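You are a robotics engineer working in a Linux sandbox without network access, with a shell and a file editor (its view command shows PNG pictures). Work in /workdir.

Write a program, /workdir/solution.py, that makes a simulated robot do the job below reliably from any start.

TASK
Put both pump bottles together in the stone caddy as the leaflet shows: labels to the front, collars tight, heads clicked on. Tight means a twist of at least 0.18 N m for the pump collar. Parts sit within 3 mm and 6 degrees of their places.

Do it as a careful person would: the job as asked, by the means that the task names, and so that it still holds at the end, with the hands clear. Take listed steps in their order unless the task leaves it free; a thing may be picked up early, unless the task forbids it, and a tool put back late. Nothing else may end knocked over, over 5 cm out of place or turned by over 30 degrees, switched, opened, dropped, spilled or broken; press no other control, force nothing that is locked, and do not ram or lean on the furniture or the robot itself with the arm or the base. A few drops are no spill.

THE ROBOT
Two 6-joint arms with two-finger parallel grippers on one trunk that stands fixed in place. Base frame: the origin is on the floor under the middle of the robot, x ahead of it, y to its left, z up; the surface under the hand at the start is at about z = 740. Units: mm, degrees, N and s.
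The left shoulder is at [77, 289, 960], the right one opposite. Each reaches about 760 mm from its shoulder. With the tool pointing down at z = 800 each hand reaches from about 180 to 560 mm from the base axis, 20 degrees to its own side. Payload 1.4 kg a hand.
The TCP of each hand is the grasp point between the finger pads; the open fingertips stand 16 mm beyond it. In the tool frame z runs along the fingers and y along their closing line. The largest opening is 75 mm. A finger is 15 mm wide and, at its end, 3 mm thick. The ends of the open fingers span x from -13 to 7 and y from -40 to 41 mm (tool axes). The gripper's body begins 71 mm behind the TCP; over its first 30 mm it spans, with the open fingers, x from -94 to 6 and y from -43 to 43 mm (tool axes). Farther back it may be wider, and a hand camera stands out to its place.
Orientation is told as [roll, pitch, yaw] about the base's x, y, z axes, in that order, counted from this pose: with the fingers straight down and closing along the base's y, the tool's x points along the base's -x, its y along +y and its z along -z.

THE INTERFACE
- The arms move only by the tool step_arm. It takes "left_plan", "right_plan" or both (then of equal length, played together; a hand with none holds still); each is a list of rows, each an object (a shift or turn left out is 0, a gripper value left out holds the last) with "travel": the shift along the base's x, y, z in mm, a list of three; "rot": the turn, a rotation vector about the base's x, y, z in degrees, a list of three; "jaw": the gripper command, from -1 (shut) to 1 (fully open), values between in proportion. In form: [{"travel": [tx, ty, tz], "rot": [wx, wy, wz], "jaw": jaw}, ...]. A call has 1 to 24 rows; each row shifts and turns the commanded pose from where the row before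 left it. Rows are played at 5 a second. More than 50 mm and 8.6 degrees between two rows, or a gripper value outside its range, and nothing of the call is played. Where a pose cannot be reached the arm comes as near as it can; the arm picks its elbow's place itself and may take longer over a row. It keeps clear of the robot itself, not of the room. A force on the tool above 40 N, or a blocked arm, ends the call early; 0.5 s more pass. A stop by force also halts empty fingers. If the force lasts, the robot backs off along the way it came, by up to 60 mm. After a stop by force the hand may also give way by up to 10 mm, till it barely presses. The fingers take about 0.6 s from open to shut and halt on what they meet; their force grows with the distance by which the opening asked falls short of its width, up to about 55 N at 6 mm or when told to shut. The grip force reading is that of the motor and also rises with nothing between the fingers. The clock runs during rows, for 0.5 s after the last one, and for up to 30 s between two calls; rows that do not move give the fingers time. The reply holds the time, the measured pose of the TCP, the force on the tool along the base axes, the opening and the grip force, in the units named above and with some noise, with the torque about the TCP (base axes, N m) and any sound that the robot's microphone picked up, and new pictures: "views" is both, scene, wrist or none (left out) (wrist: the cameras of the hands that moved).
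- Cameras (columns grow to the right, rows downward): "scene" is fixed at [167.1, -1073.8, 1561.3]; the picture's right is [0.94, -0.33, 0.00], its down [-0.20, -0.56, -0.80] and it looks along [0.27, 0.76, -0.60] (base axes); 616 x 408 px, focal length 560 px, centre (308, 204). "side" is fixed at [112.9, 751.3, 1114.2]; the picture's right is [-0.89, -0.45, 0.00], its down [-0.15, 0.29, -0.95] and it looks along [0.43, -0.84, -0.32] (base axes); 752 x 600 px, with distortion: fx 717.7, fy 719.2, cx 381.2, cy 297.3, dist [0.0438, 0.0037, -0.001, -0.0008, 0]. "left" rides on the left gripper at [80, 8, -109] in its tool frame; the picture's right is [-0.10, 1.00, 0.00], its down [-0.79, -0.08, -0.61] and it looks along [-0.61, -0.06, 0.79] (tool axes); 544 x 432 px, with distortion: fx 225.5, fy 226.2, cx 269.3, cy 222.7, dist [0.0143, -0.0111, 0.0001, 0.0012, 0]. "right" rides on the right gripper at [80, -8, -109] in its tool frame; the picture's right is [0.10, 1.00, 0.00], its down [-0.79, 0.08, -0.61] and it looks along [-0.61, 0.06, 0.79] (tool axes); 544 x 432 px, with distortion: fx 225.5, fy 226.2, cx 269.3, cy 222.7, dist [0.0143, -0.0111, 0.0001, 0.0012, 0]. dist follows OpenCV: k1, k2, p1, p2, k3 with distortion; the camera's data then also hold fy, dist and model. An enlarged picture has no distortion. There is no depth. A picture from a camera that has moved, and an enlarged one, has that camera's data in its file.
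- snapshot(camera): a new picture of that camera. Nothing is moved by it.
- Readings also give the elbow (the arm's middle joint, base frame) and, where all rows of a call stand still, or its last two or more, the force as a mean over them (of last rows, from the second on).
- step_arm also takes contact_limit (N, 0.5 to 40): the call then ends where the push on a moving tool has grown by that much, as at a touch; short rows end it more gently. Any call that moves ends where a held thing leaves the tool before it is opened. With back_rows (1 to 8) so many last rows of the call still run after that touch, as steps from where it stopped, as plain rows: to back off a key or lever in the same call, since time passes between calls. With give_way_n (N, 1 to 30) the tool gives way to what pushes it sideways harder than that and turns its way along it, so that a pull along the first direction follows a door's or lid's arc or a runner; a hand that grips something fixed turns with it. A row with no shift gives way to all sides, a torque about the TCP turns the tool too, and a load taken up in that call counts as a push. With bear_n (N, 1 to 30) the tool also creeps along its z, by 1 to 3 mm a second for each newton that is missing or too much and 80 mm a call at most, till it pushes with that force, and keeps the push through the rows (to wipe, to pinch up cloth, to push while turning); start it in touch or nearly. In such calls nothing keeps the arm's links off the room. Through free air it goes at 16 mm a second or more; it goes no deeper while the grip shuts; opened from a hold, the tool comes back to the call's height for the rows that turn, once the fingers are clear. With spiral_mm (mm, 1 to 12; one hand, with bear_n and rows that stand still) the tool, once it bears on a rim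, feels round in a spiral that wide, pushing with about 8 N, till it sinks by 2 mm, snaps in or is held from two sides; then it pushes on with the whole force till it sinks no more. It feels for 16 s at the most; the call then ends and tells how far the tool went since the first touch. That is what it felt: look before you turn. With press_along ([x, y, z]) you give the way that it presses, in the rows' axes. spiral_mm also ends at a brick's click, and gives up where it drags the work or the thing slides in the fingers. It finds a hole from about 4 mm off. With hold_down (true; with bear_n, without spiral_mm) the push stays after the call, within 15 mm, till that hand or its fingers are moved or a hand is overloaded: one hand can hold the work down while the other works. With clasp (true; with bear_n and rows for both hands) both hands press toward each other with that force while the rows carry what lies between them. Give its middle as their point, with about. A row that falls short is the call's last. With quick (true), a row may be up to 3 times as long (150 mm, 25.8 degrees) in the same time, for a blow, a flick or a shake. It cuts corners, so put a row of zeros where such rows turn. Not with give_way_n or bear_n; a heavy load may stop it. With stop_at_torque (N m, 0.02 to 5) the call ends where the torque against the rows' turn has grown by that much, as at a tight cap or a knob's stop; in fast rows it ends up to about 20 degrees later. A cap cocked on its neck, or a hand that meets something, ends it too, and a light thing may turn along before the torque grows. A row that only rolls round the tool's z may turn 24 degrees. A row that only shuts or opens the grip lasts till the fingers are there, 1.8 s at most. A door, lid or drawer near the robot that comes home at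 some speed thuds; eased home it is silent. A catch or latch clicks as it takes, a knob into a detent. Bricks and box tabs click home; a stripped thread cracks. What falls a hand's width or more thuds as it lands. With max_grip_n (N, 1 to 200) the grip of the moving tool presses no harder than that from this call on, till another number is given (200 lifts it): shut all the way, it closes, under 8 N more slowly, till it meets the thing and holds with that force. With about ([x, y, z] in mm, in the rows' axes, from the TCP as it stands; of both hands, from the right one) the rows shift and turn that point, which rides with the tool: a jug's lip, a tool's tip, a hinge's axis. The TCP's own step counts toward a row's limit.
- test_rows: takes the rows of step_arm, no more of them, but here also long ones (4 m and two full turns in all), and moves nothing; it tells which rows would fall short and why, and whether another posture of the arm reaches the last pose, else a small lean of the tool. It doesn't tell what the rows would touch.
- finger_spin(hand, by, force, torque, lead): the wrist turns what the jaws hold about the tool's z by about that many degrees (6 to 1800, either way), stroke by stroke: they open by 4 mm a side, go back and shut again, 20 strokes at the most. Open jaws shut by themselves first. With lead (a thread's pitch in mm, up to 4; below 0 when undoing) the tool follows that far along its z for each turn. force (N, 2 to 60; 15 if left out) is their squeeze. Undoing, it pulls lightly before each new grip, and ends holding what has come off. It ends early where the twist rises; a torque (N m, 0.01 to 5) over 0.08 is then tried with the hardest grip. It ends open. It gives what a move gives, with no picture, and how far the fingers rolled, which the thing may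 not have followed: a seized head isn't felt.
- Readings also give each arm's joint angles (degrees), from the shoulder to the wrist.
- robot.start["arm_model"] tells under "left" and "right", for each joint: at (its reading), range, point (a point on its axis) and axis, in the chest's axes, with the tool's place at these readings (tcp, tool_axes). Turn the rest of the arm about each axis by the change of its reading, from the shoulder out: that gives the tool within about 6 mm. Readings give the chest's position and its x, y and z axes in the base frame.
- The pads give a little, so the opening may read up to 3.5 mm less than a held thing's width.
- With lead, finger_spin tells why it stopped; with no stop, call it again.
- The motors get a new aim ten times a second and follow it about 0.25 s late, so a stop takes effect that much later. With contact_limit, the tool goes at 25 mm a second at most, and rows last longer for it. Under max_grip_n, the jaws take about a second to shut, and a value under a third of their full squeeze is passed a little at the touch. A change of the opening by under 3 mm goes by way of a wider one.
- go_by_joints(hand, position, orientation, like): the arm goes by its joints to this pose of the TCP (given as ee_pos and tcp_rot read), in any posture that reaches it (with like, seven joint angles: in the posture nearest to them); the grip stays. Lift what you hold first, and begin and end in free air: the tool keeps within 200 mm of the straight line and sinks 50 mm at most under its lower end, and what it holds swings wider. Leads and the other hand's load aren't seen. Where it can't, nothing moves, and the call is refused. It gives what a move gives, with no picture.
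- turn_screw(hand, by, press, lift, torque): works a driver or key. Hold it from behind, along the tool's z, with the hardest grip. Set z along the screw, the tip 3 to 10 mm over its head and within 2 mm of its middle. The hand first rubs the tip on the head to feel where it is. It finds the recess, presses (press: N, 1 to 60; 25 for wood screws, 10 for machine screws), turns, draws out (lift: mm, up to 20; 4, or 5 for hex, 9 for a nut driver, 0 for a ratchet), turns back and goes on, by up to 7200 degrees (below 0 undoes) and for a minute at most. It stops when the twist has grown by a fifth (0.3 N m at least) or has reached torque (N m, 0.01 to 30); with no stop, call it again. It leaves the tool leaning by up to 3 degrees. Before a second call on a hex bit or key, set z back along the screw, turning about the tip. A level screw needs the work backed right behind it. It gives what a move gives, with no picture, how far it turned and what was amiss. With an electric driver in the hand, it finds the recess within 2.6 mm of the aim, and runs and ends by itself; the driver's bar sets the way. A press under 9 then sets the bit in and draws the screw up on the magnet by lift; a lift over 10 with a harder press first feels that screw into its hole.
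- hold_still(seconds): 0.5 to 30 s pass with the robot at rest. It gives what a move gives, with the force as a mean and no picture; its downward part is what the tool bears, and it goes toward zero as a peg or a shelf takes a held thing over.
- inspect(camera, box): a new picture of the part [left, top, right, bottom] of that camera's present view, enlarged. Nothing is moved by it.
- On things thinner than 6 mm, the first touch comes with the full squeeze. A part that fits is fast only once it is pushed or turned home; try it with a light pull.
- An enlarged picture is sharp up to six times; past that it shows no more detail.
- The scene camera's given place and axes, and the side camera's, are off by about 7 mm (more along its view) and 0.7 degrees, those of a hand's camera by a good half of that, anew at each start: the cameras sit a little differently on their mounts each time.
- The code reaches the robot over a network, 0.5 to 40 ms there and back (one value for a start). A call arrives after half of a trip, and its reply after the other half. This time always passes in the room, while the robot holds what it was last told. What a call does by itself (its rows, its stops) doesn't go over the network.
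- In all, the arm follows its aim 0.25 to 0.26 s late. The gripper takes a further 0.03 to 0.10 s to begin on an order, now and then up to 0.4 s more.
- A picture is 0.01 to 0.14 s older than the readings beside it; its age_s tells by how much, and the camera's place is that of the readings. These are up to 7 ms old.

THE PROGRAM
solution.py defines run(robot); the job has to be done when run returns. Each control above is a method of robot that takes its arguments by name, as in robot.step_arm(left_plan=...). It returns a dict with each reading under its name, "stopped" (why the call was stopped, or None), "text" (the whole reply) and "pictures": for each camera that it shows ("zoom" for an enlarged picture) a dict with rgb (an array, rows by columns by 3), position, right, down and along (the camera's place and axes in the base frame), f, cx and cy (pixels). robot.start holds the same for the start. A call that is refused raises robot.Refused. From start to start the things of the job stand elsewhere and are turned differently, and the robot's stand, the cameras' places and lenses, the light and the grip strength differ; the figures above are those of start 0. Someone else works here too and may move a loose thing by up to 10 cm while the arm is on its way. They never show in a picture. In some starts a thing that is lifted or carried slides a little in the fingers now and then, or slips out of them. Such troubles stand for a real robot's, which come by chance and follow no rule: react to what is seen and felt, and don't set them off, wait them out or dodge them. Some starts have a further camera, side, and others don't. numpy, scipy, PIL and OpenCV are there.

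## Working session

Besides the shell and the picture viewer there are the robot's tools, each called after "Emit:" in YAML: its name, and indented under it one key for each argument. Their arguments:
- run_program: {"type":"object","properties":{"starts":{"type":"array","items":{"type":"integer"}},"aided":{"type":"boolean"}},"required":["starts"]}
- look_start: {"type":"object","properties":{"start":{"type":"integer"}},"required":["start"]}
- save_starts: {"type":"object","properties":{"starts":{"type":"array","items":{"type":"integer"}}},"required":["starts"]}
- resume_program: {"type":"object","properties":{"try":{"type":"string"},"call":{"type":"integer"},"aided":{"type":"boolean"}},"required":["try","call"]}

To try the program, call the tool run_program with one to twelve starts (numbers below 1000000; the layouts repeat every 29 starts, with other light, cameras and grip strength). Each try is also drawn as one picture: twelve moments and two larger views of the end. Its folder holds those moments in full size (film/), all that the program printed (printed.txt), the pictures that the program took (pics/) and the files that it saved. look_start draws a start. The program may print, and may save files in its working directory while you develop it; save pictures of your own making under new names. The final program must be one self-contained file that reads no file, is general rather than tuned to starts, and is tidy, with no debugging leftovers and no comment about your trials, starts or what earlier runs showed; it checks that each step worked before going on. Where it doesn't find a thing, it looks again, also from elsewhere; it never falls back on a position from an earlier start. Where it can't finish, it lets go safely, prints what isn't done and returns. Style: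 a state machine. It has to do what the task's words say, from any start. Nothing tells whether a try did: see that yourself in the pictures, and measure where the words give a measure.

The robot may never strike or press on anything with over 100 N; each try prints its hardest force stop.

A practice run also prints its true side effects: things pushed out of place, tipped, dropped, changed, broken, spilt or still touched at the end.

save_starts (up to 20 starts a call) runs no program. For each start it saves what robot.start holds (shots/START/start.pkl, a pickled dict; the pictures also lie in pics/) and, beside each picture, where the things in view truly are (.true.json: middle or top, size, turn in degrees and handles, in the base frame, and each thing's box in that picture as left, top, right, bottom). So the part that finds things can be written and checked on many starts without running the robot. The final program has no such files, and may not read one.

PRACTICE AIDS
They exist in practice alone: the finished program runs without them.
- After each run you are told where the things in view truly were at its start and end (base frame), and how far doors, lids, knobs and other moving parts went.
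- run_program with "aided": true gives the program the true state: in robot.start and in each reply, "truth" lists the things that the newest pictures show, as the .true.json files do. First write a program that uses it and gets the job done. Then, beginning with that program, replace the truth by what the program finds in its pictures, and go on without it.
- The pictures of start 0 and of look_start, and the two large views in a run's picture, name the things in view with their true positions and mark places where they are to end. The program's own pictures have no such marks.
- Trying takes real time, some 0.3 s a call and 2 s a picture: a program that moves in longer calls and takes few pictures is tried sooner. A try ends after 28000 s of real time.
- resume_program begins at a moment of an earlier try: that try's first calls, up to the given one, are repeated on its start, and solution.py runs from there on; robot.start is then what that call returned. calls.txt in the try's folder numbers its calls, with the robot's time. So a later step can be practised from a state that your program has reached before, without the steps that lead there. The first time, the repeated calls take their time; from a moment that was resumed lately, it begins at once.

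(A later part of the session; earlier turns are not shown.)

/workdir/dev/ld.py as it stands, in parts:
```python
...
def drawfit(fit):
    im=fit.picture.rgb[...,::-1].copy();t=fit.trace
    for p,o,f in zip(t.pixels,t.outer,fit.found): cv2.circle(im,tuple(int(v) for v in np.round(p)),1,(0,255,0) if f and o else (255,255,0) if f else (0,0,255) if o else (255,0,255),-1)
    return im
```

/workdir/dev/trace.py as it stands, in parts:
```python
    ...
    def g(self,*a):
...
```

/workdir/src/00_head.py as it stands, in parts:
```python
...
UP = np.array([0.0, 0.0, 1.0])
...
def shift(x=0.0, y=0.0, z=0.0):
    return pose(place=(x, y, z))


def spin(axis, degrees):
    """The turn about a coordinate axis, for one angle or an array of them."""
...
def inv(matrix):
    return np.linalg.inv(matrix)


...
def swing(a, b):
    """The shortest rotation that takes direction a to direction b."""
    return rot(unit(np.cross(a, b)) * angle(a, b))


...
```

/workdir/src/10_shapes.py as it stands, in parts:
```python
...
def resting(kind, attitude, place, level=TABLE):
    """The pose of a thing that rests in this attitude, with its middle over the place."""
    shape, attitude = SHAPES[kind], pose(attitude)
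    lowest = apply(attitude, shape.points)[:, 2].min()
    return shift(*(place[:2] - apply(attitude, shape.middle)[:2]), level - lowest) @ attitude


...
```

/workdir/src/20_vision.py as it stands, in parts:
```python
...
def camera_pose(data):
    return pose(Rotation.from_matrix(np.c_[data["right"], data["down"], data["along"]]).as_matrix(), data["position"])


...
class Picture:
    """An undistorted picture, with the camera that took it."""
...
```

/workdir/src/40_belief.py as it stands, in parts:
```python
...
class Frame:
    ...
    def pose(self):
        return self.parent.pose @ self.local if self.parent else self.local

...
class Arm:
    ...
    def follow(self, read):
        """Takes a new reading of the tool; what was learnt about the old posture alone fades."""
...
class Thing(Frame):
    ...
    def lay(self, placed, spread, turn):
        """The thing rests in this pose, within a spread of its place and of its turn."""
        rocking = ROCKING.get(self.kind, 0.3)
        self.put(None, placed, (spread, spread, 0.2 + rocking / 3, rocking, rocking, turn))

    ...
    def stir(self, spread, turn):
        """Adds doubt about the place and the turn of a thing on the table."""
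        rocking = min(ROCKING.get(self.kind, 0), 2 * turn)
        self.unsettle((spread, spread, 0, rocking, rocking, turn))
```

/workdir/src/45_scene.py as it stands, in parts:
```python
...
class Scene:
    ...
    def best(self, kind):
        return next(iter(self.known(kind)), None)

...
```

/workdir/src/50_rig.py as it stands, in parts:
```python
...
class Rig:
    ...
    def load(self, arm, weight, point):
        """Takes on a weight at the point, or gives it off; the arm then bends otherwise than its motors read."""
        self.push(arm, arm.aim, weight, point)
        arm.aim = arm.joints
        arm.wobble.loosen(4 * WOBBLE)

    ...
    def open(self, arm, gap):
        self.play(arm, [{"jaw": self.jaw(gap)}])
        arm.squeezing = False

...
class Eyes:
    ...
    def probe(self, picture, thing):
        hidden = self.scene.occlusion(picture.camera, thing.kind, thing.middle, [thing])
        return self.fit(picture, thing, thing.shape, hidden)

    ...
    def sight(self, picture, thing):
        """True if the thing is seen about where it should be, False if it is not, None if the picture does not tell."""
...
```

View /workdir/tmp/b.png

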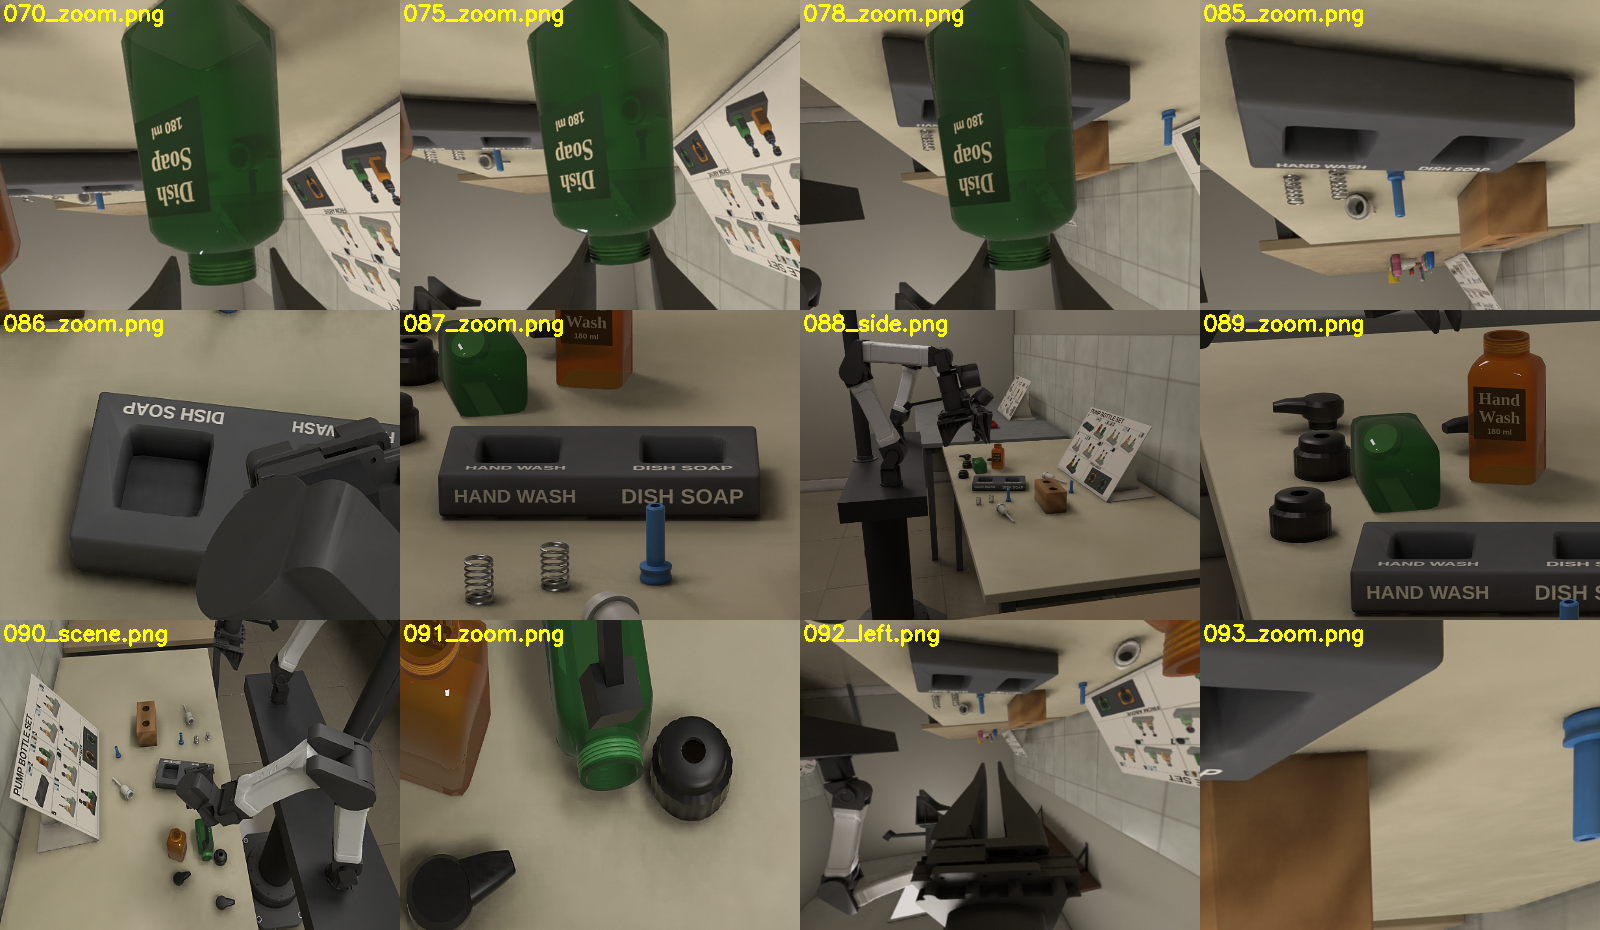

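View /workdir/tmp/a.png

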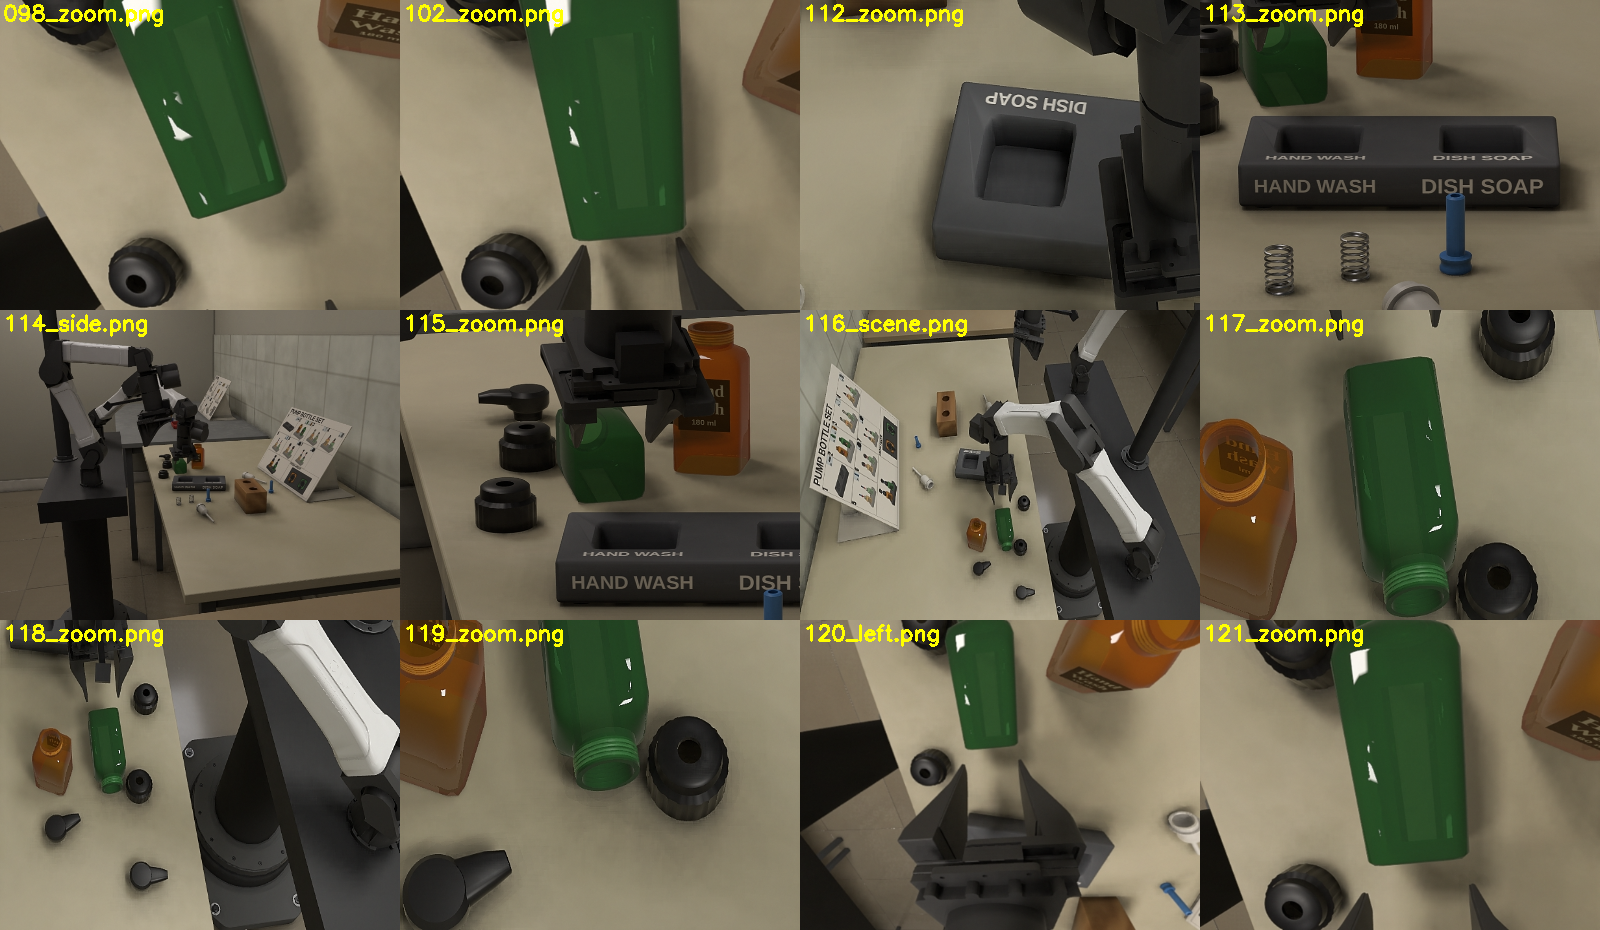

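```bash
cd /workdir; sed -n 110,270p src/20_vision.py; grep -n "class Frame" -A150 src/40_belief.py | sed -n 1,135p
```

```text
    def __init__(self, picture, shape, placed, phase, hidden, count):
        turn = spin(Z, phase)
        points, tangents, outer = shape.contour(inv(placed @ turn)[:3, 3], count)
        points, tangents = apply(turn, points), apply(turn, tangents)
        local = apply(placed, points)
        pixels = picture.pixels(local)
        seen = picture.holds(pixels) & (local[:, 2] > 20)
        seen[seen] = ~hidden(local[seen], outer[seen, None])
        self.share = seen[outer].sum() / max(outer.sum(), 1)
        self.picture, self.shape = picture, shape
        self.pixels, self.outer, self.radii = pixels[seen], outer[seen], norm(points[seen, :2], axis=1)
        planes = np.cross(tangents[seen] @ placed[:3, :3].T, local[seen])
        planes /= np.maximum(norm(planes[:, :2], axis=1, keepdims=True), 1e-9)
        self.normals = planes[:, :2]
        pull = planes * picture.f / local[seen, 2:] @ placed[:3, :3]
        self.slopes = np.c_[pull, np.cross(points[seen], pull) * DEG]

    def contrast(self, inside, outside):
        """How much the change of colour across the contour looks like this shape's edge."""
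        change = 2 * (inside - outside) / (inside + outside + 2 * BLACK_LEVEL)
        size = np.sqrt((change * change) @ np.full(3, 1 / 3, np.float32))
        tinted = np.clip(change @ self.shape.tint, self.shape.either * size, 2 * size)
        return np.where(self.outer[:, None], tinted, size)

    def measure(self, reach):
        """The offset along each normal to the most likely edge, and that edge's contrast."""
        steps = np.arange(-math.ceil(reach) - 2, math.ceil(reach) + 3)
        line = self.pixels[:, None] + steps[:, None] * self.normals[:, None]
        along = self.normals[:, None, ::-1] * [1.3, -1.3]
        colours = sum(self.picture.sample(line + side * along) for side in (-1.5, -0.5, 0.5, 1.5)) / 4
        slope = norm(colours[:, :-2] - colours[:, 2:], axis=2)
        before, here, after = slope[:, :-2], slope[:, 1:-1], slope[:, 2:]
        peak = 0.5 * (before - after) / np.minimum(before - 2 * here + after, -1e-6)
        offsets = steps[2:-2] + np.clip(peak, -0.5, 0.5)
        strength = self.contrast(colours[:, :-4], colours[:, 4:]) * ((here >= before) & (here >= after))
        best = np.argmax(strength / (strength + 0.3) * np.exp(-0.7 * (offsets / reach) ** 2), axis=1)
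        index = np.arange(len(best))
        return offsets[index, best], strength[index, best]

    def sweep(self, blurred, shifts, stride):
        """How well the contour matches the blurred picture at each of these shifts."""
        def colours(way):
            return blurred.sample((self.pixels + stride * way)[:, None] + shifts)

        across, along = (self.contrast(colours(-way), colours(way))
                         for way in (0.8 * self.normals, self.normals[:, ::-1] * [1.6, -1.6]))
        return np.average(across / (across + along + 0.2), 0, np.where(self.outer, 1, 0.3))


class Fit:
    """A shape fitted to a picture, from a placement in the camera's frame and its covariance.

    step is the change to that placement and information what the picture tells about it. share is
    the part of the outline that is in view, and match the part of that on which an edge was found.
    """

    def __init__(self, picture, shape, placed, spread, hidden):
        self.picture, self.shape, self.placed, self.spread, self.hidden = picture, shape, placed, spread, hidden
        self.scale = picture.f / max(apply(placed, shape.middle)[2], 40)
        self.noise = math.hypot(0.4, shape.rough * self.scale)
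        self.step, self.information, self.match, self.share, self.surprise = np.zeros(6), None, 0.0, 0.0, 0.0
        self.count, self.phase = CONTOUR_POINTS, 0.0
        self.retrace()
        self.count = int(CONTOUR_POINTS * np.clip(0.7 * CONTOUR_POINTS / (len(self.trace.outer) + 1), 1, 4))

    def best(self):
        """The best fit that is reached from the most promising starts; a middling one serves as a start itself."""
        best = self
        for start in self.starts()[:self.shape.tries] if self.retrace() else ():
            best = max(best, copy.copy(self).refine(*start), key=Fit.merit)
            if best.match > 0.88:
                return best
        if best.match < 0.4:
            return best
        again = copy.copy(best).refine(best.phase, best.step, 2 * self.shape.detail * self.scale)
        return max(best, again, key=Fit.merit)

    def spun(self):
        """The fits that are reached from this one after all turns about the shape's axis."""
        loose = copy.copy(self)
        loose.spread = self.spread + variances((0, 0, 0, 0, 0, 5))
        return [copy.copy(loose).refine(phase, self.step, 3 * self.scale) for phase in range(0, 360, 10)]

    def spout(self):
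        """The points of a head's spout that were found less those that were not, as a part of its outline."""
        jutting = self.trace.outer & (self.trace.radii > 19)
        return self.match and (2 * self.found[jutting].sum() - jutting.sum()) / self.trace.outer.sum()

    def merit(self):
        return self.match - 0.005 * self.surprise

    def refine(self, phase, step, first):
        self.phase, self.step = phase, step
        last = max(2.0, 2.5 * self.noise)
        first = max(first, 1.5 * last)
        for reach in [first, first, *np.geomspace(first, last, 2 + int(2.2 * math.log(first / last)))]:
            if not self.retrace():
                self.match = 0.0
                break
            self.improve(reach)
        return self

    def retrace(self):
        placed = self.placed @ screw(self.step)
        self.trace = Trace(self.picture, self.shape, placed, self.phase, self.hidden, self.count)
        self.share = self.trace.share
        return self.trace.outer.sum() >= 15

    def starts(self):
        """Slides the contour to its best match, at each phase and at steps along its most doubtful warp.

        Returns for each the phase, the step and how far the points may still be off, the best first.
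        """
        middles = self.picture.pixels(np.array([apply(self.placed @ screw(step), self.shape.middle)
                                                for step in 0.1 * np.eye(7, 6)]))
        drift = 10 * (middles[:6] - middles[6]).T
        across = drift @ self.spread @ drift.T
        gain = self.spread @ drift.T @ inv(across)
        warps = (np.eye(6) - gain @ drift) @ np.linalg.cholesky(self.spread)
        effects = self.trace.slopes @ warps / math.sqrt(len(self.trace.outer))
        _, strays, ways = np.linalg.svd(effects, full_matrices=False)
        reach, detail = 3.5 * math.sqrt(np.linalg.eigvalsh(across)[1]), self.shape.detail * self.scale
        stride = max(1.5, min(max(norm(strays), 3 * self.noise), detail), reach / 28)
        steps = np.arange(-math.ceil(reach / stride), math.ceil(reach / stride) + 1) * stride
        shifts = np.stack(np.meshgrid(steps, steps), -1).reshape(-1, 2)
        odds = (shifts @ inv(across) * shifts).sum(1)
        blurred = self.picture.showing(cv2.GaussianBlur(self.picture.smooth, (0, 0), 0.35 * stride))
        extent = min(int(4 * strays[0] / stride), 3)
        options = []
        for phase, warp in itertools.product(self.shape.phases, np.arange(-extent, extent + 1) * 3 / (extent + 0.7)):
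            self.phase, self.step = phase, warp * warps @ ways[0]
            near = odds + warp ** 2 < 13
            if self.retrace():
                values = self.trace.sweep(blurred, shifts[near], stride) * (1 - 0.006 * (odds[near] + warp ** 2))
                options.append((values.max(), phase, self.step + gain @ shifts[near][values.argmax()]))
        off = min(max(2 * stride, 2.5 * norm(strays[1:]), 0.6 * detail), 3 * detail, 40)
        return [(phase, step, off) for _, phase, step in sorted(options, key=lambda option: -option[0])]

    def improve(self, reach):
        """A robust Gauss-Newton step; the seventh unknown is how much the outline seems swollen."""
        trace = self.trace
        offsets, strength = trace.measure(reach)
        slopes = np.c_[trace.slopes, trace.outer]
        prior = np.zeros((7, 7))
        prior[:6, :6], prior[6, 6] = inv(self.spread), (0.5 * self.noise) ** -2
        trust = strength / (strength + 0.08) * np.where(trace.outer, 1, 0.4)
        trust *= self.shape.worth / math.sqrt(CONTOUR_POINTS * self.count) / max(self.noise, 0.25 * reach) ** 2
        change = np.zeros(7)
        for width in (0.9, 0.6, 0.5):
            weights = trust / (1 + ((offsets - slopes @ change) / (width * reach)) ** 2) ** 2
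            normal = slopes.T @ (slopes * weights[:, None])
            change = np.linalg.solve(normal + prior, slopes.T @ (weights * offsets) - prior[:, :6] @ self.step)
        self.step = self.step + change[:6]
        self.information = normal[:6, :6] - np.outer(normal[6, :6], normal[6, :6]) / (normal[6, 6] + prior[6, 6])
        self.found = (abs(offsets - slopes @ change) < 2 * self.noise) & (strength > 0.05)
        self.match = self.found[trace.outer].mean()
        self.surprise = self.step @ prior[:6, :6] @ self.step


59:class Frame:
60-    """A pose in a parent frame (None is the room) that is known within some spread."""
61-
62-    def __init__(self, belief, parent, local, spread):
63-        self.belief, self.parent, self.local = belief, parent, local
64-        self.block = belief.enrol(self, spread)
65-
66-    @property
67-    def pose(self):
68-        return self.parent.pose @ self.local if self.parent else self.local
69-
70-    def own_slopes(self):
71-        return np.eye(6)
72-
73-    def slopes(self):
74-        """The step of this frame, in its own axes, per unit of each state."""
75-        slopes = np.zeros((6, len(self.belief.covariance)))
76-        slopes[:, self.block] = self.own_slopes()
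77-        return slopes + carried(self.local) @ self.parent.slopes() if self.parent else slopes
78-
79-    def nudge(self, step):
80-        self.local = self.local @ screw(step)
81-
82-    def loosen(self, spread, axes=None):
83-        """Adds doubt, in the frame's own axes or along and about those of the given pose."""
84-        carry = np.eye(6) if axes is None else carried(inv(axes) @ self.pose)
85-        self.belief.covariance[self.block, self.block] += carry @ variances(spread) @ carry.T
86-
87-    def fade(self, keep):
88-        self.belief.covariance[self.block] *= keep
89-        self.belief.covariance[:, self.block] *= keep
90-
91-    def attach(self, parent):
92-        """From now on the frame rides on this parent, from where it is."""
93-        self.local, slopes = self.belief.between(parent, self)
94-        self.parent = parent
95-        covariance = self.belief.covariance
96-        covariance[self.block] = slopes @ covariance
97-        covariance[:, self.block] = covariance @ slopes.T
98-
99-
100-class Linkage(Frame):
101-    """The chain of joints from shoulder to tool; its states are the errors of the joint readings."""
102-
103-    def __init__(self, belief, parent, joints):
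104-        self.joints, self.offsets = joints, np.zeros(6)
105-        super().__init__(belief, parent, forward(joints), (0.8, 0.8, 1.2, 2.2, 2.2, 2.2))
106-
107-    def own_slopes(self):
108-        steps = inv(self.local) @ forward(self.joints + self.offsets + 0.1 * np.eye(6))
109-        return 10 * np.c_[steps[:, :3, 3], rotvec(steps)].T
110-
111-    def nudge(self, step):
112-        self.offsets = self.offsets + step
113-        self.bend(self.joints)
114-
115-    def bend(self, joints):
116-        self.joints, self.local = joints, forward(joints + self.offsets)
117-
118-
119-class Camera(Frame):
120-    def __init__(self, belief, parent, local, spread, name, data):
121-        super().__init__(belief, parent, local, spread)
122-        self.name, self.f, self.centre = name, data["f"], np.array([data["cx"], data["cy"]])
123-        self.size = np.array(np.shape(data["rgb"])[1::-1])
124-
125-
126-class Arm:
127-    """An arm as its motors read it, and where its tool and its camera are believed to be.
128-
129-    Overbend is how much more its wrist has been felt to be bent than it reads.
130-    """
131-
132-    def __init__(self, belief, name, start):
133-        self.name, self.gap, self.held, self.squeezing = name, start[name + "_finger_gap"], None, False
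134-        self.shoulder = shift(*SHOULDER[name])
135-        self.rest = np.array([10.0 * SIDE[name], -20, 115, 75, 0, 0])
136-        read, picture = self.reading(start), start["pictures"][name]
137-        self.mount = inv(read) @ camera_pose(picture)
138-        self.base = Frame(belief, None, self.shoulder, (6, 6, 6, 0.8, 0.8, 0.8))
139-        self.linkage = Linkage(belief, self.base, inverse(inv(self.shoulder) @ read))
140-        self.wobble = Frame(belief, self.linkage, np.eye(4), WOBBLE)
141-        self.tool = Frame(belief, self.wobble, np.eye(4), (2, 2, 2, 0.6, 0.6, 0.6))
142-        self.camera = Camera(belief, self.tool, self.mount, (3.5, 3.5, 4.5, 0.35, 0.35, 0.35), name, picture)
143-        self.aim, self.overbend = self.joints, 0.0
144-
145-    @property
146-    def joints(self):
147-        return self.linkage.joints
148-
149-    def reading(self, reply):
150-        turn = Rotation.from_euler("xyz", reply[self.name + "_tcp_rot"], degrees=True).as_matrix()
151-        return pose(turn, reply[self.name + "_ee_pos"]) @ TOOL_DOWN
152-
153-    def follow(self, read):
154-        """Takes a new reading of the tool; what was learnt about the old posture alone fades."""
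155-        joints = inverse(inv(self.shoulder) @ read)
156-        keep = math.exp(-norm(joints - self.joints) / WOBBLE_RANGE)
157-        self.linkage.bend(joints)
158-        self.wobble.local = screw(keep * unscrew(self.wobble.local))
159-        self.wobble.fade(keep)
160-        self.wobble.loosen(WOBBLE * math.sqrt(1 - keep * keep))
161-
162-    def tool_at(self, joints):
163-        return self.base.pose @ forward(joints + self.linkage.offsets) @ (self.wobble.local @ self.tool.local)
164-
165-    def joints_for(self, tools):
166-        return inverse(inv(self.base.pose) @ tools @ inv(self.wobble.local @ self.tool.local)) - self.linkage.offsets
167-
168-    def leeway(self, joints):
169-        """Degrees left to the nearest joint limit; a nearly straight elbow counts by the reach that is left."""
170-        bend = elbow_bend(joints)
171-        wrist = WRIST_STOP - joints[..., 3] - max(self.linkage.offsets[3] + 2.5, self.overbend) * stop_gain(joints)
172-        reach = np.minimum(0.0196 * bend ** 2 - 1, 0.44 * bend)
173-        return np.min([np.minimum(joints - LOWEST, HIGHEST - joints).min(-1), wrist, reach], axis=0)
174-
175-    def feel_stop(self):
176-        """A wrist that stays well behind its aim, not far from its stop, is taken to have met it."""
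177-        overbend = (WRIST_STOP - self.joints[3]) / stop_gain(self.joints)
178-        if self.aim[3] - self.joints[3] > 2.5 and overbend < 9:
179-            self.overbend = max(self.overbend, overbend + 1)
180-
181-    def lag(self):
182-        """How far the tool is from where it is aimed."""
183-        return norm((forward(self.joints) - forward(self.aim))[:3, 3])
184-
185-    def outlines(self):
186-        """The shapes of the hand with their poses."""
187-        tool = self.tool.pose
188-        fingers = [(shape, tool @ shift(y=side * self.gap / 2)) for side, shape in FINGER_SHAPES.items()]
189-        return [(GRIPPER_SHAPE, tool), *fingers]
190-
191-    def berth(self, joints):
192-        """The room round the hand that the robot does not let its other arm enter, as an obstacle."""
193-        return self.tool_at(joints), [post(105, -235, 80)]
```

```bash
cd /workdir; sed -n 120,243p src/10_shapes.py; cat dev/trace.py | head -120; cat dev/state.py
```

```text
def ring(radius, z, count=40):
    turn = np.arange(count) * 2 * math.pi / count
    return np.c_[radius * np.cos(turn), radius * np.sin(turn), np.full(count, float(z))]


def lathe(*profile):
    return np.vstack([ring(radius, z) for radius, z in profile])


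def oblong(half_x, half_y, corner, z, x=0.0, y=0.0):
    """A level rectangle with rounded corners."""
    points = []
    for quarter, (sx, sy) in enumerate(((1, 1), (-1, 1), (-1, -1), (1, -1))):
        for turn in np.radians([0, 45, 90]) + quarter * math.pi / 2:
            points.append([x + sx * (half_x - corner) + corner * math.cos(turn),
                           y + sy * (half_y - corner) + corner * math.sin(turn), z])
    return np.array(points)


def box(xs, ys, zs):
    return np.array(list(itertools.product(xs, ys, zs)), float)


def spout(*sections):
    """Upright sections (y, half width, half height, middle height) along the y axis."""
    return np.vstack([oblong(wide, high, 0.55 * high, y, y=z)[:, [0, 2, 1]] for y, wide, high, z in sections])


def bottle_shape(tint):
    body = np.vstack([oblong(25, 25, 6.8, 0), oblong(25, 25, 6.8, 81), ring(16.6, 94.7)])
    return Shape([body, lathe((16.6, 93.7), (17, 99.3), (16.55, 108))], tint, [ring(13.6, 108)], rough=0.25, either=0.5)


def finger_pieces(side, gap):
    """One finger as its own hand's camera sees it, in the tool frame."""
    sections = [box(xs, side * (gap / 2 + np.array(ys)), [z]) for z, xs, ys in (
        (16, (-5, 4), (0, 2.2)), (14, (-7.5, 6), (0, 2.7)), (-11.9, (-31, 6), (0.8, 7)), (-53, (-68, 6), (3, 23.7)))]
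    return [np.vstack(sections[:3]), np.vstack(sections[2:])]


DARK = (-0.45, -0.45, -0.1)
POCKET_X = {"amber": -52.0, "green": 52.0}
FINGER_SHAPES = {side: Shape(finger_pieces(side, 0), DARK) for side in (-1, 1)}
GRIPPER_SHAPE = Shape([box((-94, 6), (-60, 60), (-92, -53)), box((-74, -14), (-30, 30), (-190, -90))], DARK)
CAMERA_SHAPE = Shape([box((62, 112), (-32, 32), (-145, -92)), box((-14, 70), (-14, 14), (-134, -106))], DARK)
SHAPES = {
    "leaflet": Shape([box((-210, 210), (-1, 1), (0, 307)), apply(spin(X, 30), box((-210, 210), (0, 193), (0, 3)))],
                     (0.4, 0.4, 0.4), rough=2.0),
    "caddy": Shape([np.vstack([oblong(100 - bevel, 47.9 - bevel, 2.5, z) for bevel, z in ((0, 0), (0, 30), (1, 31))])],
                   DARK, [oblong(99.5, 47.4, 2.5, 30.6)] + [oblong(28.3, 28.3, 6, 31, x) for x in POCKET_X.values()],
                   rough=0.3, shade=5),
    "stand": Shape([box((-70, 70), (-35, 35), (0, 76))], (0.6, -0.4, -0.8),
                   [ring(13.8, 76) + [x, 0, 0] for x in (-35, 35)], rough=0.5),
    "amber": bottle_shape((0.6, -0.4, -0.6)),
    "green": bottle_shape((-1, 1.2, -0.6)),
    "barrel": Shape([lathe((2.05, 0), (2.85, 0.8), (2.85, 57)), lathe((3.8, 56.2), (13.05, 64.1), (13.05, 95)),
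                     lathe((16.2, 94), (16.2, 97)), lathe((13.2, 96), (13.2, 106))], (-1.2, -1.2, 2.8),
                    [ring(10.2, 106), ring(13.2, 106), ring(16.2, 94), ring(16.2, 97)], either=0.8),
    "spring": Coil(),
    "piston": Shape([lathe((9.67, 0), (9.67, 2.2)), lathe((8.8, 1), (8.8, 9)),
                     lathe((8.8, 7), (9.65, 8.5), (9.65, 9.5)), lathe((5.6, 8.5), (5.6, 47), (4.7, 48))],
                    (-0.7, 0, 0.7), [ring(3, 48)]),
    "collar": Shape([lathe((20.5, 0), (20.7, 18.3), (17.45, 21.5)), lathe((17.07, 20.5), (17.07, 27.2), (14.84, 29.3))],
                    DARK, [ring(6.1, 29.3)], rough=0.2),
    "head": Head(),
}

# The ways in which a thing can rest, as the direction in it that then points down. It is laid out in the first.
UPRIGHT, UPSIDE_DOWN, ON_SIDE = (0, 0, -1), (0, 1e-6, 1), (1, 0, 0)
RESTS = {
    "caddy": [UPRIGHT],
    "stand": [UPRIGHT],
    "amber": [UPRIGHT, ON_SIDE],
    "green": [UPRIGHT, ON_SIDE],
    "barrel": [(0, -0.995, -0.105), UPSIDE_DOWN],
    "spring": [UPRIGHT, ON_SIDE],
    "piston": [UPRIGHT, (0.994, 0, 0.107)],
    "collar": [UPRIGHT, ON_SIDE, (0.926, 0, 0.377), UPSIDE_DOWN],
    "head": [UPRIGHT, (0, -0.477, -0.878), (0.833, -0.338, -0.438), (-0.833, -0.338, -0.438),
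             (0.945, -0.326, 0), (-0.945, -0.326, 0), UPSIDE_DOWN],
}
ROLL_STEPS = {"amber": 90, "green": 90, "head": 360}
ROCKING = {"barrel": 3.0}  # the degrees by which a thing's tilt may differ from that of its rest


def resting(kind, attitude, place, level=TABLE):
    """The pose of a thing that rests in this attitude, with its middle over the place."""
    shape, attitude = SHAPES[kind], pose(attitude)
    lowest = apply(attitude, shape.points)[:, 2].min()
    return shift(*(place[:2] - apply(attitude, shape.middle)[:2]), level - lowest) @ attitude


# For keeping clear, a thing is a few blocks with rounded corners along its own z axis.
Block = namedtuple("Block", "half_x half_y corner foot top y", defaults=[0.0])


def post(radius, foot, top):
    return Block(radius, radius, radius, foot, top)


def block_distance(points, block):
    dx = abs(points[..., 0]) - block.half_x + block.corner
    dy = abs(points[..., 1] - block.y) - block.half_y + block.corner
    flat = np.hypot(np.maximum(dx, 0), np.maximum(dy, 0)) + np.minimum(np.maximum(dx, dy), 0) - block.corner
    high = abs(points[..., 2] - (block.foot + block.top) / 2) - (block.top - block.foot) / 2
    return np.hypot(np.maximum(flat, 0), np.maximum(high, 0)) + np.minimum(np.maximum(flat, high), 0)


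BOTTLE_BLOCKS = [Block(25, 25, 7, 0, 88), post(17, 88, 108)]
BLOCKS = {
    "leaflet": [Block(214, 4, 0, 0, 310)],
    "caddy": [Block(100, 48, 2, 0, 31)],
    "stand": [Block(70, 17.5, 0, 0, 76, y) for y in (-17.5, 17.5)],
    "amber": BOTTLE_BLOCKS,
    "green": BOTTLE_BLOCKS,
    "barrel": [post(3, 0, 60), post(16.2, 94, 97), post(13.2, 60, 106)],
    "spring": [post(8.4, 0, 26)],
    "piston": [post(9.7, 0, 10), post(5.6, 10, 48)],
    "collar": [post(20.7, 0, 29.3)],
    "head": [post(17, 0, 25), Block(8, 13, 4, 14, 24, -25)],
}


def _traced(name):
    f=getattr(Job,name)
    def g(self,*a):
        if name!='take_stock': log('==',name)
        if name in('choose','insert','tighten','recover','press','grasp'): _os.makedirs('st',exist_ok=True);dump_state(self,f'st/{DEV.calls}_{name}.pkl')
        try: r=f(self,*a)
        except Exception as e: log('SETBACK',name,str(e)[:200]);raise
        if r and r.__name__ in('approach',) or name=='carry' and r.__name__=='carry':
            m=self.move
            if m.goal is not None: log('MOVE',m.thing.kind,self.side,m.arm.name,'hold',HOLDS[m.thing.kind].index(m.hold),'cost',m.cost,'final',m.final,'lean',angle(m.grip[:3,2],-UP)*np.sign(-m.grip[2,0]),'from',m.thing.middle.round(),'to',m.goal[:2,3].round(),'pick',m.arm.joints_for(m.thing.pose@m.grip).round())
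        if name in('confirm','tighten'): t=self.stacks[self.side][-1];log('SEAT',t.kind,unscrew(t.local),'tilt',angle(t.local[:3,2],UP),t in self.fast)
        if name in('survey','search','recover') and not self.views: log('KNOWN',dict(self.scene.missing()),*[f'{t.kind[:3]}{t.middle[:2].astype(int)}t{t.trust}'+('?' if len(t.fronts)>1 else '') for t in self.scene.known() if not t.parent])
        return r
    g.__name__=name;setattr(Job,name,g)
for _n in 'begin take_stock peer survey search choose approach grasp carry set_down insert press confirm tighten recover review finish'.split(): _traced(_n)
_guesses=Finder.guesses
def _g(self,picture,wide,tone,blob,*a):
    r=_guesses(self,picture,wide,tone,blob,*a);log('  blob',wide.camera.name,tone,wide.on_level(np.argwhere(blob).mean(0)[::-1],750)[:2].round(),blob.sum(),[(x.kind,int(x.value),int(angle(x.placed[:3,2],UP))) for x in r]);return r
Finder.guesses=_g
_sight=Eyes.sight
def _s(self,picture,thing):
    r=_sight(self,picture,thing)
    if r and thing.kind in BOTTLES and thing.parent in self.scene.pockets.values():
        v=[Finder.is_lettered(self,picture,thing,t) for t in (0,90,180,270)]
        if v!=[None]*4: log('  LETTERS',thing.kind,picture.camera.name,str(v),'WRONG' if v[0] is False or any(v[1:]) else '')
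    return r
Eyes.sight=_s
def run(robot):
    import traceback
    job=Job(Spy(robot))
    try: job.run()
    except Exception: log(traceback.format_exc());print(traceback.format_exc()[-300:])
def _names():
    g=globals();d={k:v for k,v in g.items() if isinstance(v,type) and v.__module__==Belief.__module__}
    d.update({'shape:'+k:v for k,v in SHAPES.items()});return d
def dump_state(obj,path):
    ids={id(v):k for k,v in _names().items()}
    class P(_pickle.Pickler):
        def persistent_id(s,o):
            if isinstance(o,Spy): return 'robot'
            if isinstance(o,dict) and 'pictures' in o: return 'reply'
            return ids.get(id(o))
    P(open(path,'wb')).dump(obj)
def load_state(path,robot=None):
    d=_names();d['robot']=robot;d['reply']=robot and robot.start
    class U(_pickle.Unpickler):
        def persistent_load(s,k): return d[k]
    return U(open(path,'rb')).load()
def resume(path,robot):
    job=load_state('/workdir/runs/'+path,Spy(robot))
    if 'left_ee_pos' in robot.start:
        for a in job.scene.arms: a.follow(a.reading(robot.start));a.aim=a.joints;a.gap=robot.start[a.name+'_finger_gap']
    return job
def truths(*words):
    return ' '.join(f"{t['name'].split()[-1]} {[int(v) for v in t['centre']]} z{[int(v) for v in t.get('foot_top_z',[])]} y{t['yaw']:.0f} t{t.get('tilt')};" for t in DEV.last.get('truth',[]) if any(w in t['name'] for w in words) and (t['centre'][2]>780 or 'caddy' in t['name']))
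```

```bash
cd /workdir; sed -n 195,267p src/40_belief.py; ls runs/061_start290021/st | sort -n | head -5; cat dev/wrap.py | head -70
```

```text
    def link_balls(self, joints):
        chain = links(joints + self.linkage.offsets)
        return np.concatenate([place_balls(self.base.pose @ link, balls) for link, balls in zip(chain, LINK_BALLS)], -2)

    def balls(self, joints, gap, cargo=None):
        balls = hand_balls(round(gap))
        if cargo:
            balls = np.vstack([balls, place_balls(cargo.local, cargo.balls)])
        return np.concatenate([place_balls(self.tool_at(joints), balls), self.link_balls(joints)], -2)


class Thing(Frame):
    """A thing of the job. Its origin is at its foot, z is its axis and -y its front.

    trust counts the looks that found it against those that did not. fronts are the turns about its axis
    at which its lettered side may yet be.
    """

    def __init__(self, belief, kind):
        super().__init__(belief, None, np.eye(4), np.zeros(6))
        self.kind, self.shape, self.blocks = kind, SHAPES[kind], BLOCKS[kind]
        self.trust, self.fronts = 0, [0]
        balls = []
        for block in self.blocks:
            half = min(block.half_x, block.half_y)
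            radius = block.corner + math.hypot(half - block.corner, block.half_y - block.corner)
            levels = np.linspace(block.foot, block.top, 3 + int((block.top - block.foot) / max(radius, 10)))
            along = np.linspace(half - block.half_x, block.half_x - half, round(block.half_x / half))
            balls += [(x, block.y, z, radius) for z in levels[1:-1] for x in along]
        self.balls = np.array(balls)

    @property
    def middle(self):
        return apply(self.pose, self.shape.middle)

    @property
    def is_read(self):
        return len(self.fronts) == 1

    def put(self, parent, local, spread):
        """Forgets where the thing was. The spread is along and about the room's axes, at its middle."""
        self.parent, self.local = parent, local
        self.fade(0)
        self.unsettle(spread)

    def lay(self, placed, spread, turn):
        """The thing rests in this pose, within a spread of its place and of its turn."""
        rocking = ROCKING.get(self.kind, 0.3)
        self.put(None, placed, (spread, spread, 0.2 + rocking / 3, rocking, rocking, turn))

    def settled(self):
        """The way of resting that is nearest to the present attitude, and the attitude that goes with it."""
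        rolls = spin(Z, np.arange(0, 360, ROLL_STEPS.get(self.kind, 1)))
        downs = apply(pose(self.pose) @ rolls, unit(RESTS[self.kind]))
        roll, way = np.unravel_index(downs[..., 2].argmin(), downs.shape[:2])
        return RESTS[self.kind][way], pose(swing(downs[roll, way], -UP) @ self.pose[:3, :3])

    def turn_frame(self, degrees):
        """Turns the frame about the axis without moving the thing."""
        carry, covariance = carried(spin(Z, degrees)), self.belief.covariance
        self.local = self.local @ spin(Z, degrees)
        covariance[self.block] = carry @ covariance[self.block]
        covariance[:, self.block] = covariance[:, self.block] @ carry.T

    def unsettle(self, spread):
        self.loosen(spread, shift(*self.middle))

    def stir(self, spread, turn):
        """Adds doubt about the place and the turn of a thing on the table."""
        rocking = min(ROCKING.get(self.kind, 0), 2 * turn)
        self.unsettle((spread, spread, 0, rocking, rocking, turn))


58_choose.pkl
66_grasp.pkl
78_choose.pkl
86_grasp.pkl
91_insert.pkl
import os as _os, time as _time, pickle as _pickle
np.set_printoptions(precision=1,suppress=True,linewidth=220)
class DEV:
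    f=None;n=0;calls=0;truth={};t=0;pics=True;raw=False
def log(*a):
    if DEV.f is None: DEV.f=open('log.txt','w');_os.makedirs('ov',exist_ok=True)
    print(f'[{DEV.calls} t{DEV.t:.0f} c{_time.process_time():.0f}]',*[round(float(x),2) if isinstance(x,(float,np.floating)) else x for x in a],file=DEV.f,flush=True)
KIND={'stone caddy':'caddy','hand wash bottle':'amber','dish soap bottle':'green','pump barrel':'barrel','pump spring':'spring','pump piston':'piston','pump collar':'collar','pump head':'head','pump stand':'stand'}
class Spy:
    def __init__(s,robot): s._r=robot;s.start=robot.start;s.Refused=robot.Refused;DEV.truth=robot.start.get('truth') or []
    def __getattr__(s,name):
        def call(**kw):
            r=getattr(s._r,name)(**kw);DEV.calls+=1;DEV.t=r.get('time',DEV.t);DEV.last=r
            if r.get('pictures'): DEV.truth=r.get('truth') or []
            if name=='step_arm':
                h='left' if 'left_plan' in kw else 'right';rows=kw[h+'_plan']
                extra=[l for l in r['text'].splitlines() if not l.startswith(('left_','right_','time','chest'))]
                log('   ',h,len(rows),'rows',np.sum([x.get('travel',[0,0,0]) for x in rows],0),{k:v for k,v in kw.items() if 'plan' not in k} or '','->',np.array(r[h+'_ee_pos']),'F',np.array(r[h+'_contact_force']),'T',r[h+'_ft_torque'],'gap',r[h+'_finger_gap'],r[h+'_grasp_force'],'STOP '+str(r['stopped']) if r['stopped'] else '',' | '.join(extra)[:400])
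            return r
        return call
def true_of(thing):
    c=[t for t in DEV.truth if KIND.get(t['name'])==thing.kind]
    return min(c,key=lambda t:norm(t['centre']-thing.middle)) if c else None
def centre_of(thing):
    p=apply(thing.pose,thing.shape.points);return thing.middle
def tell(thing):
    t=true_of(thing);T=thing.pose
    return f"{thing.kind} at {thing.middle} tilt {angle(T[:3,2],UP):.1f} yaw {heading(T[:3,0]):.1f}"+(f" TRUE d={thing.middle-t['centre']} tilt {t.get('tilt')} yaw {t['yaw']}" if t else '')
def overlay(picture,fit,label,coil=False):
    im=(fit.picture.smooth.clip(0,255).astype(np.uint8) if coil else picture.rgb)[...,::-1].copy()
    t=fit.trace;found=getattr(fit,'found',None)
    if found is None or len(found)!=len(t.pixels): found=np.zeros(len(t.pixels),bool)
    for x,o,f in zip(t.pixels,t.outer,found): cv2.circle(im,tuple(int(v) for v in np.round(x)),1,((0,255,0) if o else (255,255,0)) if f else ((0,0,255) if o else (255,0,255)),-1)
    cv2.putText(im,label,(3,18),0,.6,(0,255,255),2);return im
_fit=Eyes.fit
def _devfit(self,picture,frame,shape,hidden):
    fit=_fit(self,picture,frame,shape,hidden);DEV.n+=1;kind=getattr(frame,'kind','fingers')
    label=f'{DEV.n} {picture.camera.name} {kind} m{fit.match:.2f} s{fit.share:.2f} x{fit.surprise:.0f}'
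    if DEV.pics: log('  fit',label,'step',fit.step,f'scale {fit.scale:.1f}');cv2.imwrite(f'ov/{DEV.n:03d}.jpg',overlay(picture,fit,label),[1,88])
    ab=fit.absorb
    def absorb():
        ab()
        if kind!='fingers': log('      ',tell(frame))
    fit.absorb=absorb
    return fit
Eyes.fit=_devfit

_rough=Finder.rough_fit
def _rf(self,picture,kind,placed,ignore):
    r=_rough(self,picture,kind,placed,ignore);log(f'   rough {kind} m{r.match:.2f} s{r.share:.2f} r{norm(r.step[3:]):.0f}');return r
Finder.rough_fit=_rf
```

```bash
cd /workdir; export OMP_NUM_THREADS=1; cat > tmp/s.py <<'E'
from dev.ld import *
import json
job=load('061_start290021/st/66_grasp.pkl')
sc=job.scene;g=sc.best('green')
cams={c.name:c for c in sc.fixed_cameras+[a.camera for a in sc.arms]}
def pic(name,cam):
    f='runs/060_start290021/pics/'+name;d=json.load(open(f+'.json'));d['rgb']=cv2.imread(f+'.png')[...,::-1]
    for a in sc.arms:
        if cams[cam] is a.camera: a.follow(camera_pose(d)@inv(a.mount));a.gap=64
    return Picture(cams[cam],d)
ims=[]
right=resting('green',spin(Z,95)@pose(swing((1,0,0),-UP)),np.array([396,128.]))
print(right[:3,2],right[:3,3])
g.lay(right,8,6)
for name,cam in [('117_zoom','scene'),('089_zoom','side'),('091_zoom','scene'),('096_zoom','left'),('098_zoom','left'),('102_zoom','left'),('115_zoom','side'),('117_zoom','scene'),('119_zoom','scene'),('121_zoom','left')]:
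    p=pic(name,cam)
    g.stir(2,2)
    f=job.eyes.probe(p,g);job.eyes.sight(p,g);b=g.local
    out=[f'{f.match:.2f}/{f.share:.2f}']
    g.stir(2,2)
    for h in (81,90,100,108):
        g.local=b@shift(z=h)@spin(X,180);o=job.eyes.probe(p,g);out.append(f'h{h}: {o.match:.2f}/{o.share:.2f} dz{o.step[2]:.0f}')
        if h==90: ims+= [cv2.resize(drawfit(x),(400,310)) for x in (f,o)]
    g.local=b
    print(name,cam,*out)
cv2.imwrite('tmp/a.png',np.vstack([np.hstack(ims[k:k+4]) for k in range(0,12,4)]))
E
python -m tmp.s
```

```text
[-0.09  1.    0.  ] [400.71  74.21 765.  ]
117_zoom scene 1.00/0.15 h81: 0.00/0.00 dz0 h90: 0.94/0.09 dz-18 h100: 0.80/0.07 dz-7 h108: 0.76/0.07 dz0
089_zoom side 1.00/0.88 h81: 1.00/0.88 dz-2 h90: 0.99/0.88 dz6 h100: 0.99/0.88 dz16 h108: 0.99/0.88 dz23
091_zoom scene 1.00/0.16 h81: 0.00/0.00 dz0 h90: 0.44/0.17 dz-15 h100: 0.71/0.12 dz-4 h108: 0.69/0.12 dz4
096_zoom left 0.89/0.80 h81: 0.57/1.00 dz-4 h90: 0.70/0.72 dz-16 h100: 0.68/0.72 dz-6 h108: 0.65/0.73 dz2
098_zoom left 0.94/0.72 h81: 0.65/0.82 dz-4 h90: 0.64/0.70 dz-10 h100: 0.74/0.67 dz-7 h108: 0.72/0.67 dz1
102_zoom left 0.96/0.72 h81: 0.72/0.80 dz-2 h90: 0.72/0.78 dz6 h100: 0.67/0.66 dz-5 h108: 0.67/0.66 dz3
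115_zoom side 1.00/0.31 h81: 0.96/0.33 dz-0 h90: 0.95/0.32 dz9 h100: 0.95/0.33 dz20 h108: 0.94/0.32 dz29
117_zoom scene 0.90/0.73 h81: 0.81/0.65 dz1 h90: 0.86/0.65 dz8 h100: 0.69/0.67 dz10 h108: 0.68/0.66 dz18
119_zoom scene 0.88/0.53 h81: 0.75/0.42 dz1 h90: 0.72/0.43 dz10 h100: 0.67/0.47 dz10 h108: 0.56/0.57 dz4
121_zoom left 0.87/0.83 h81: 0.58/1.00 dz-4 h90: 0.62/0.94 dz1 h100: 0.66/0.74 dz-5 h108: 0.68/0.74 dz2
```

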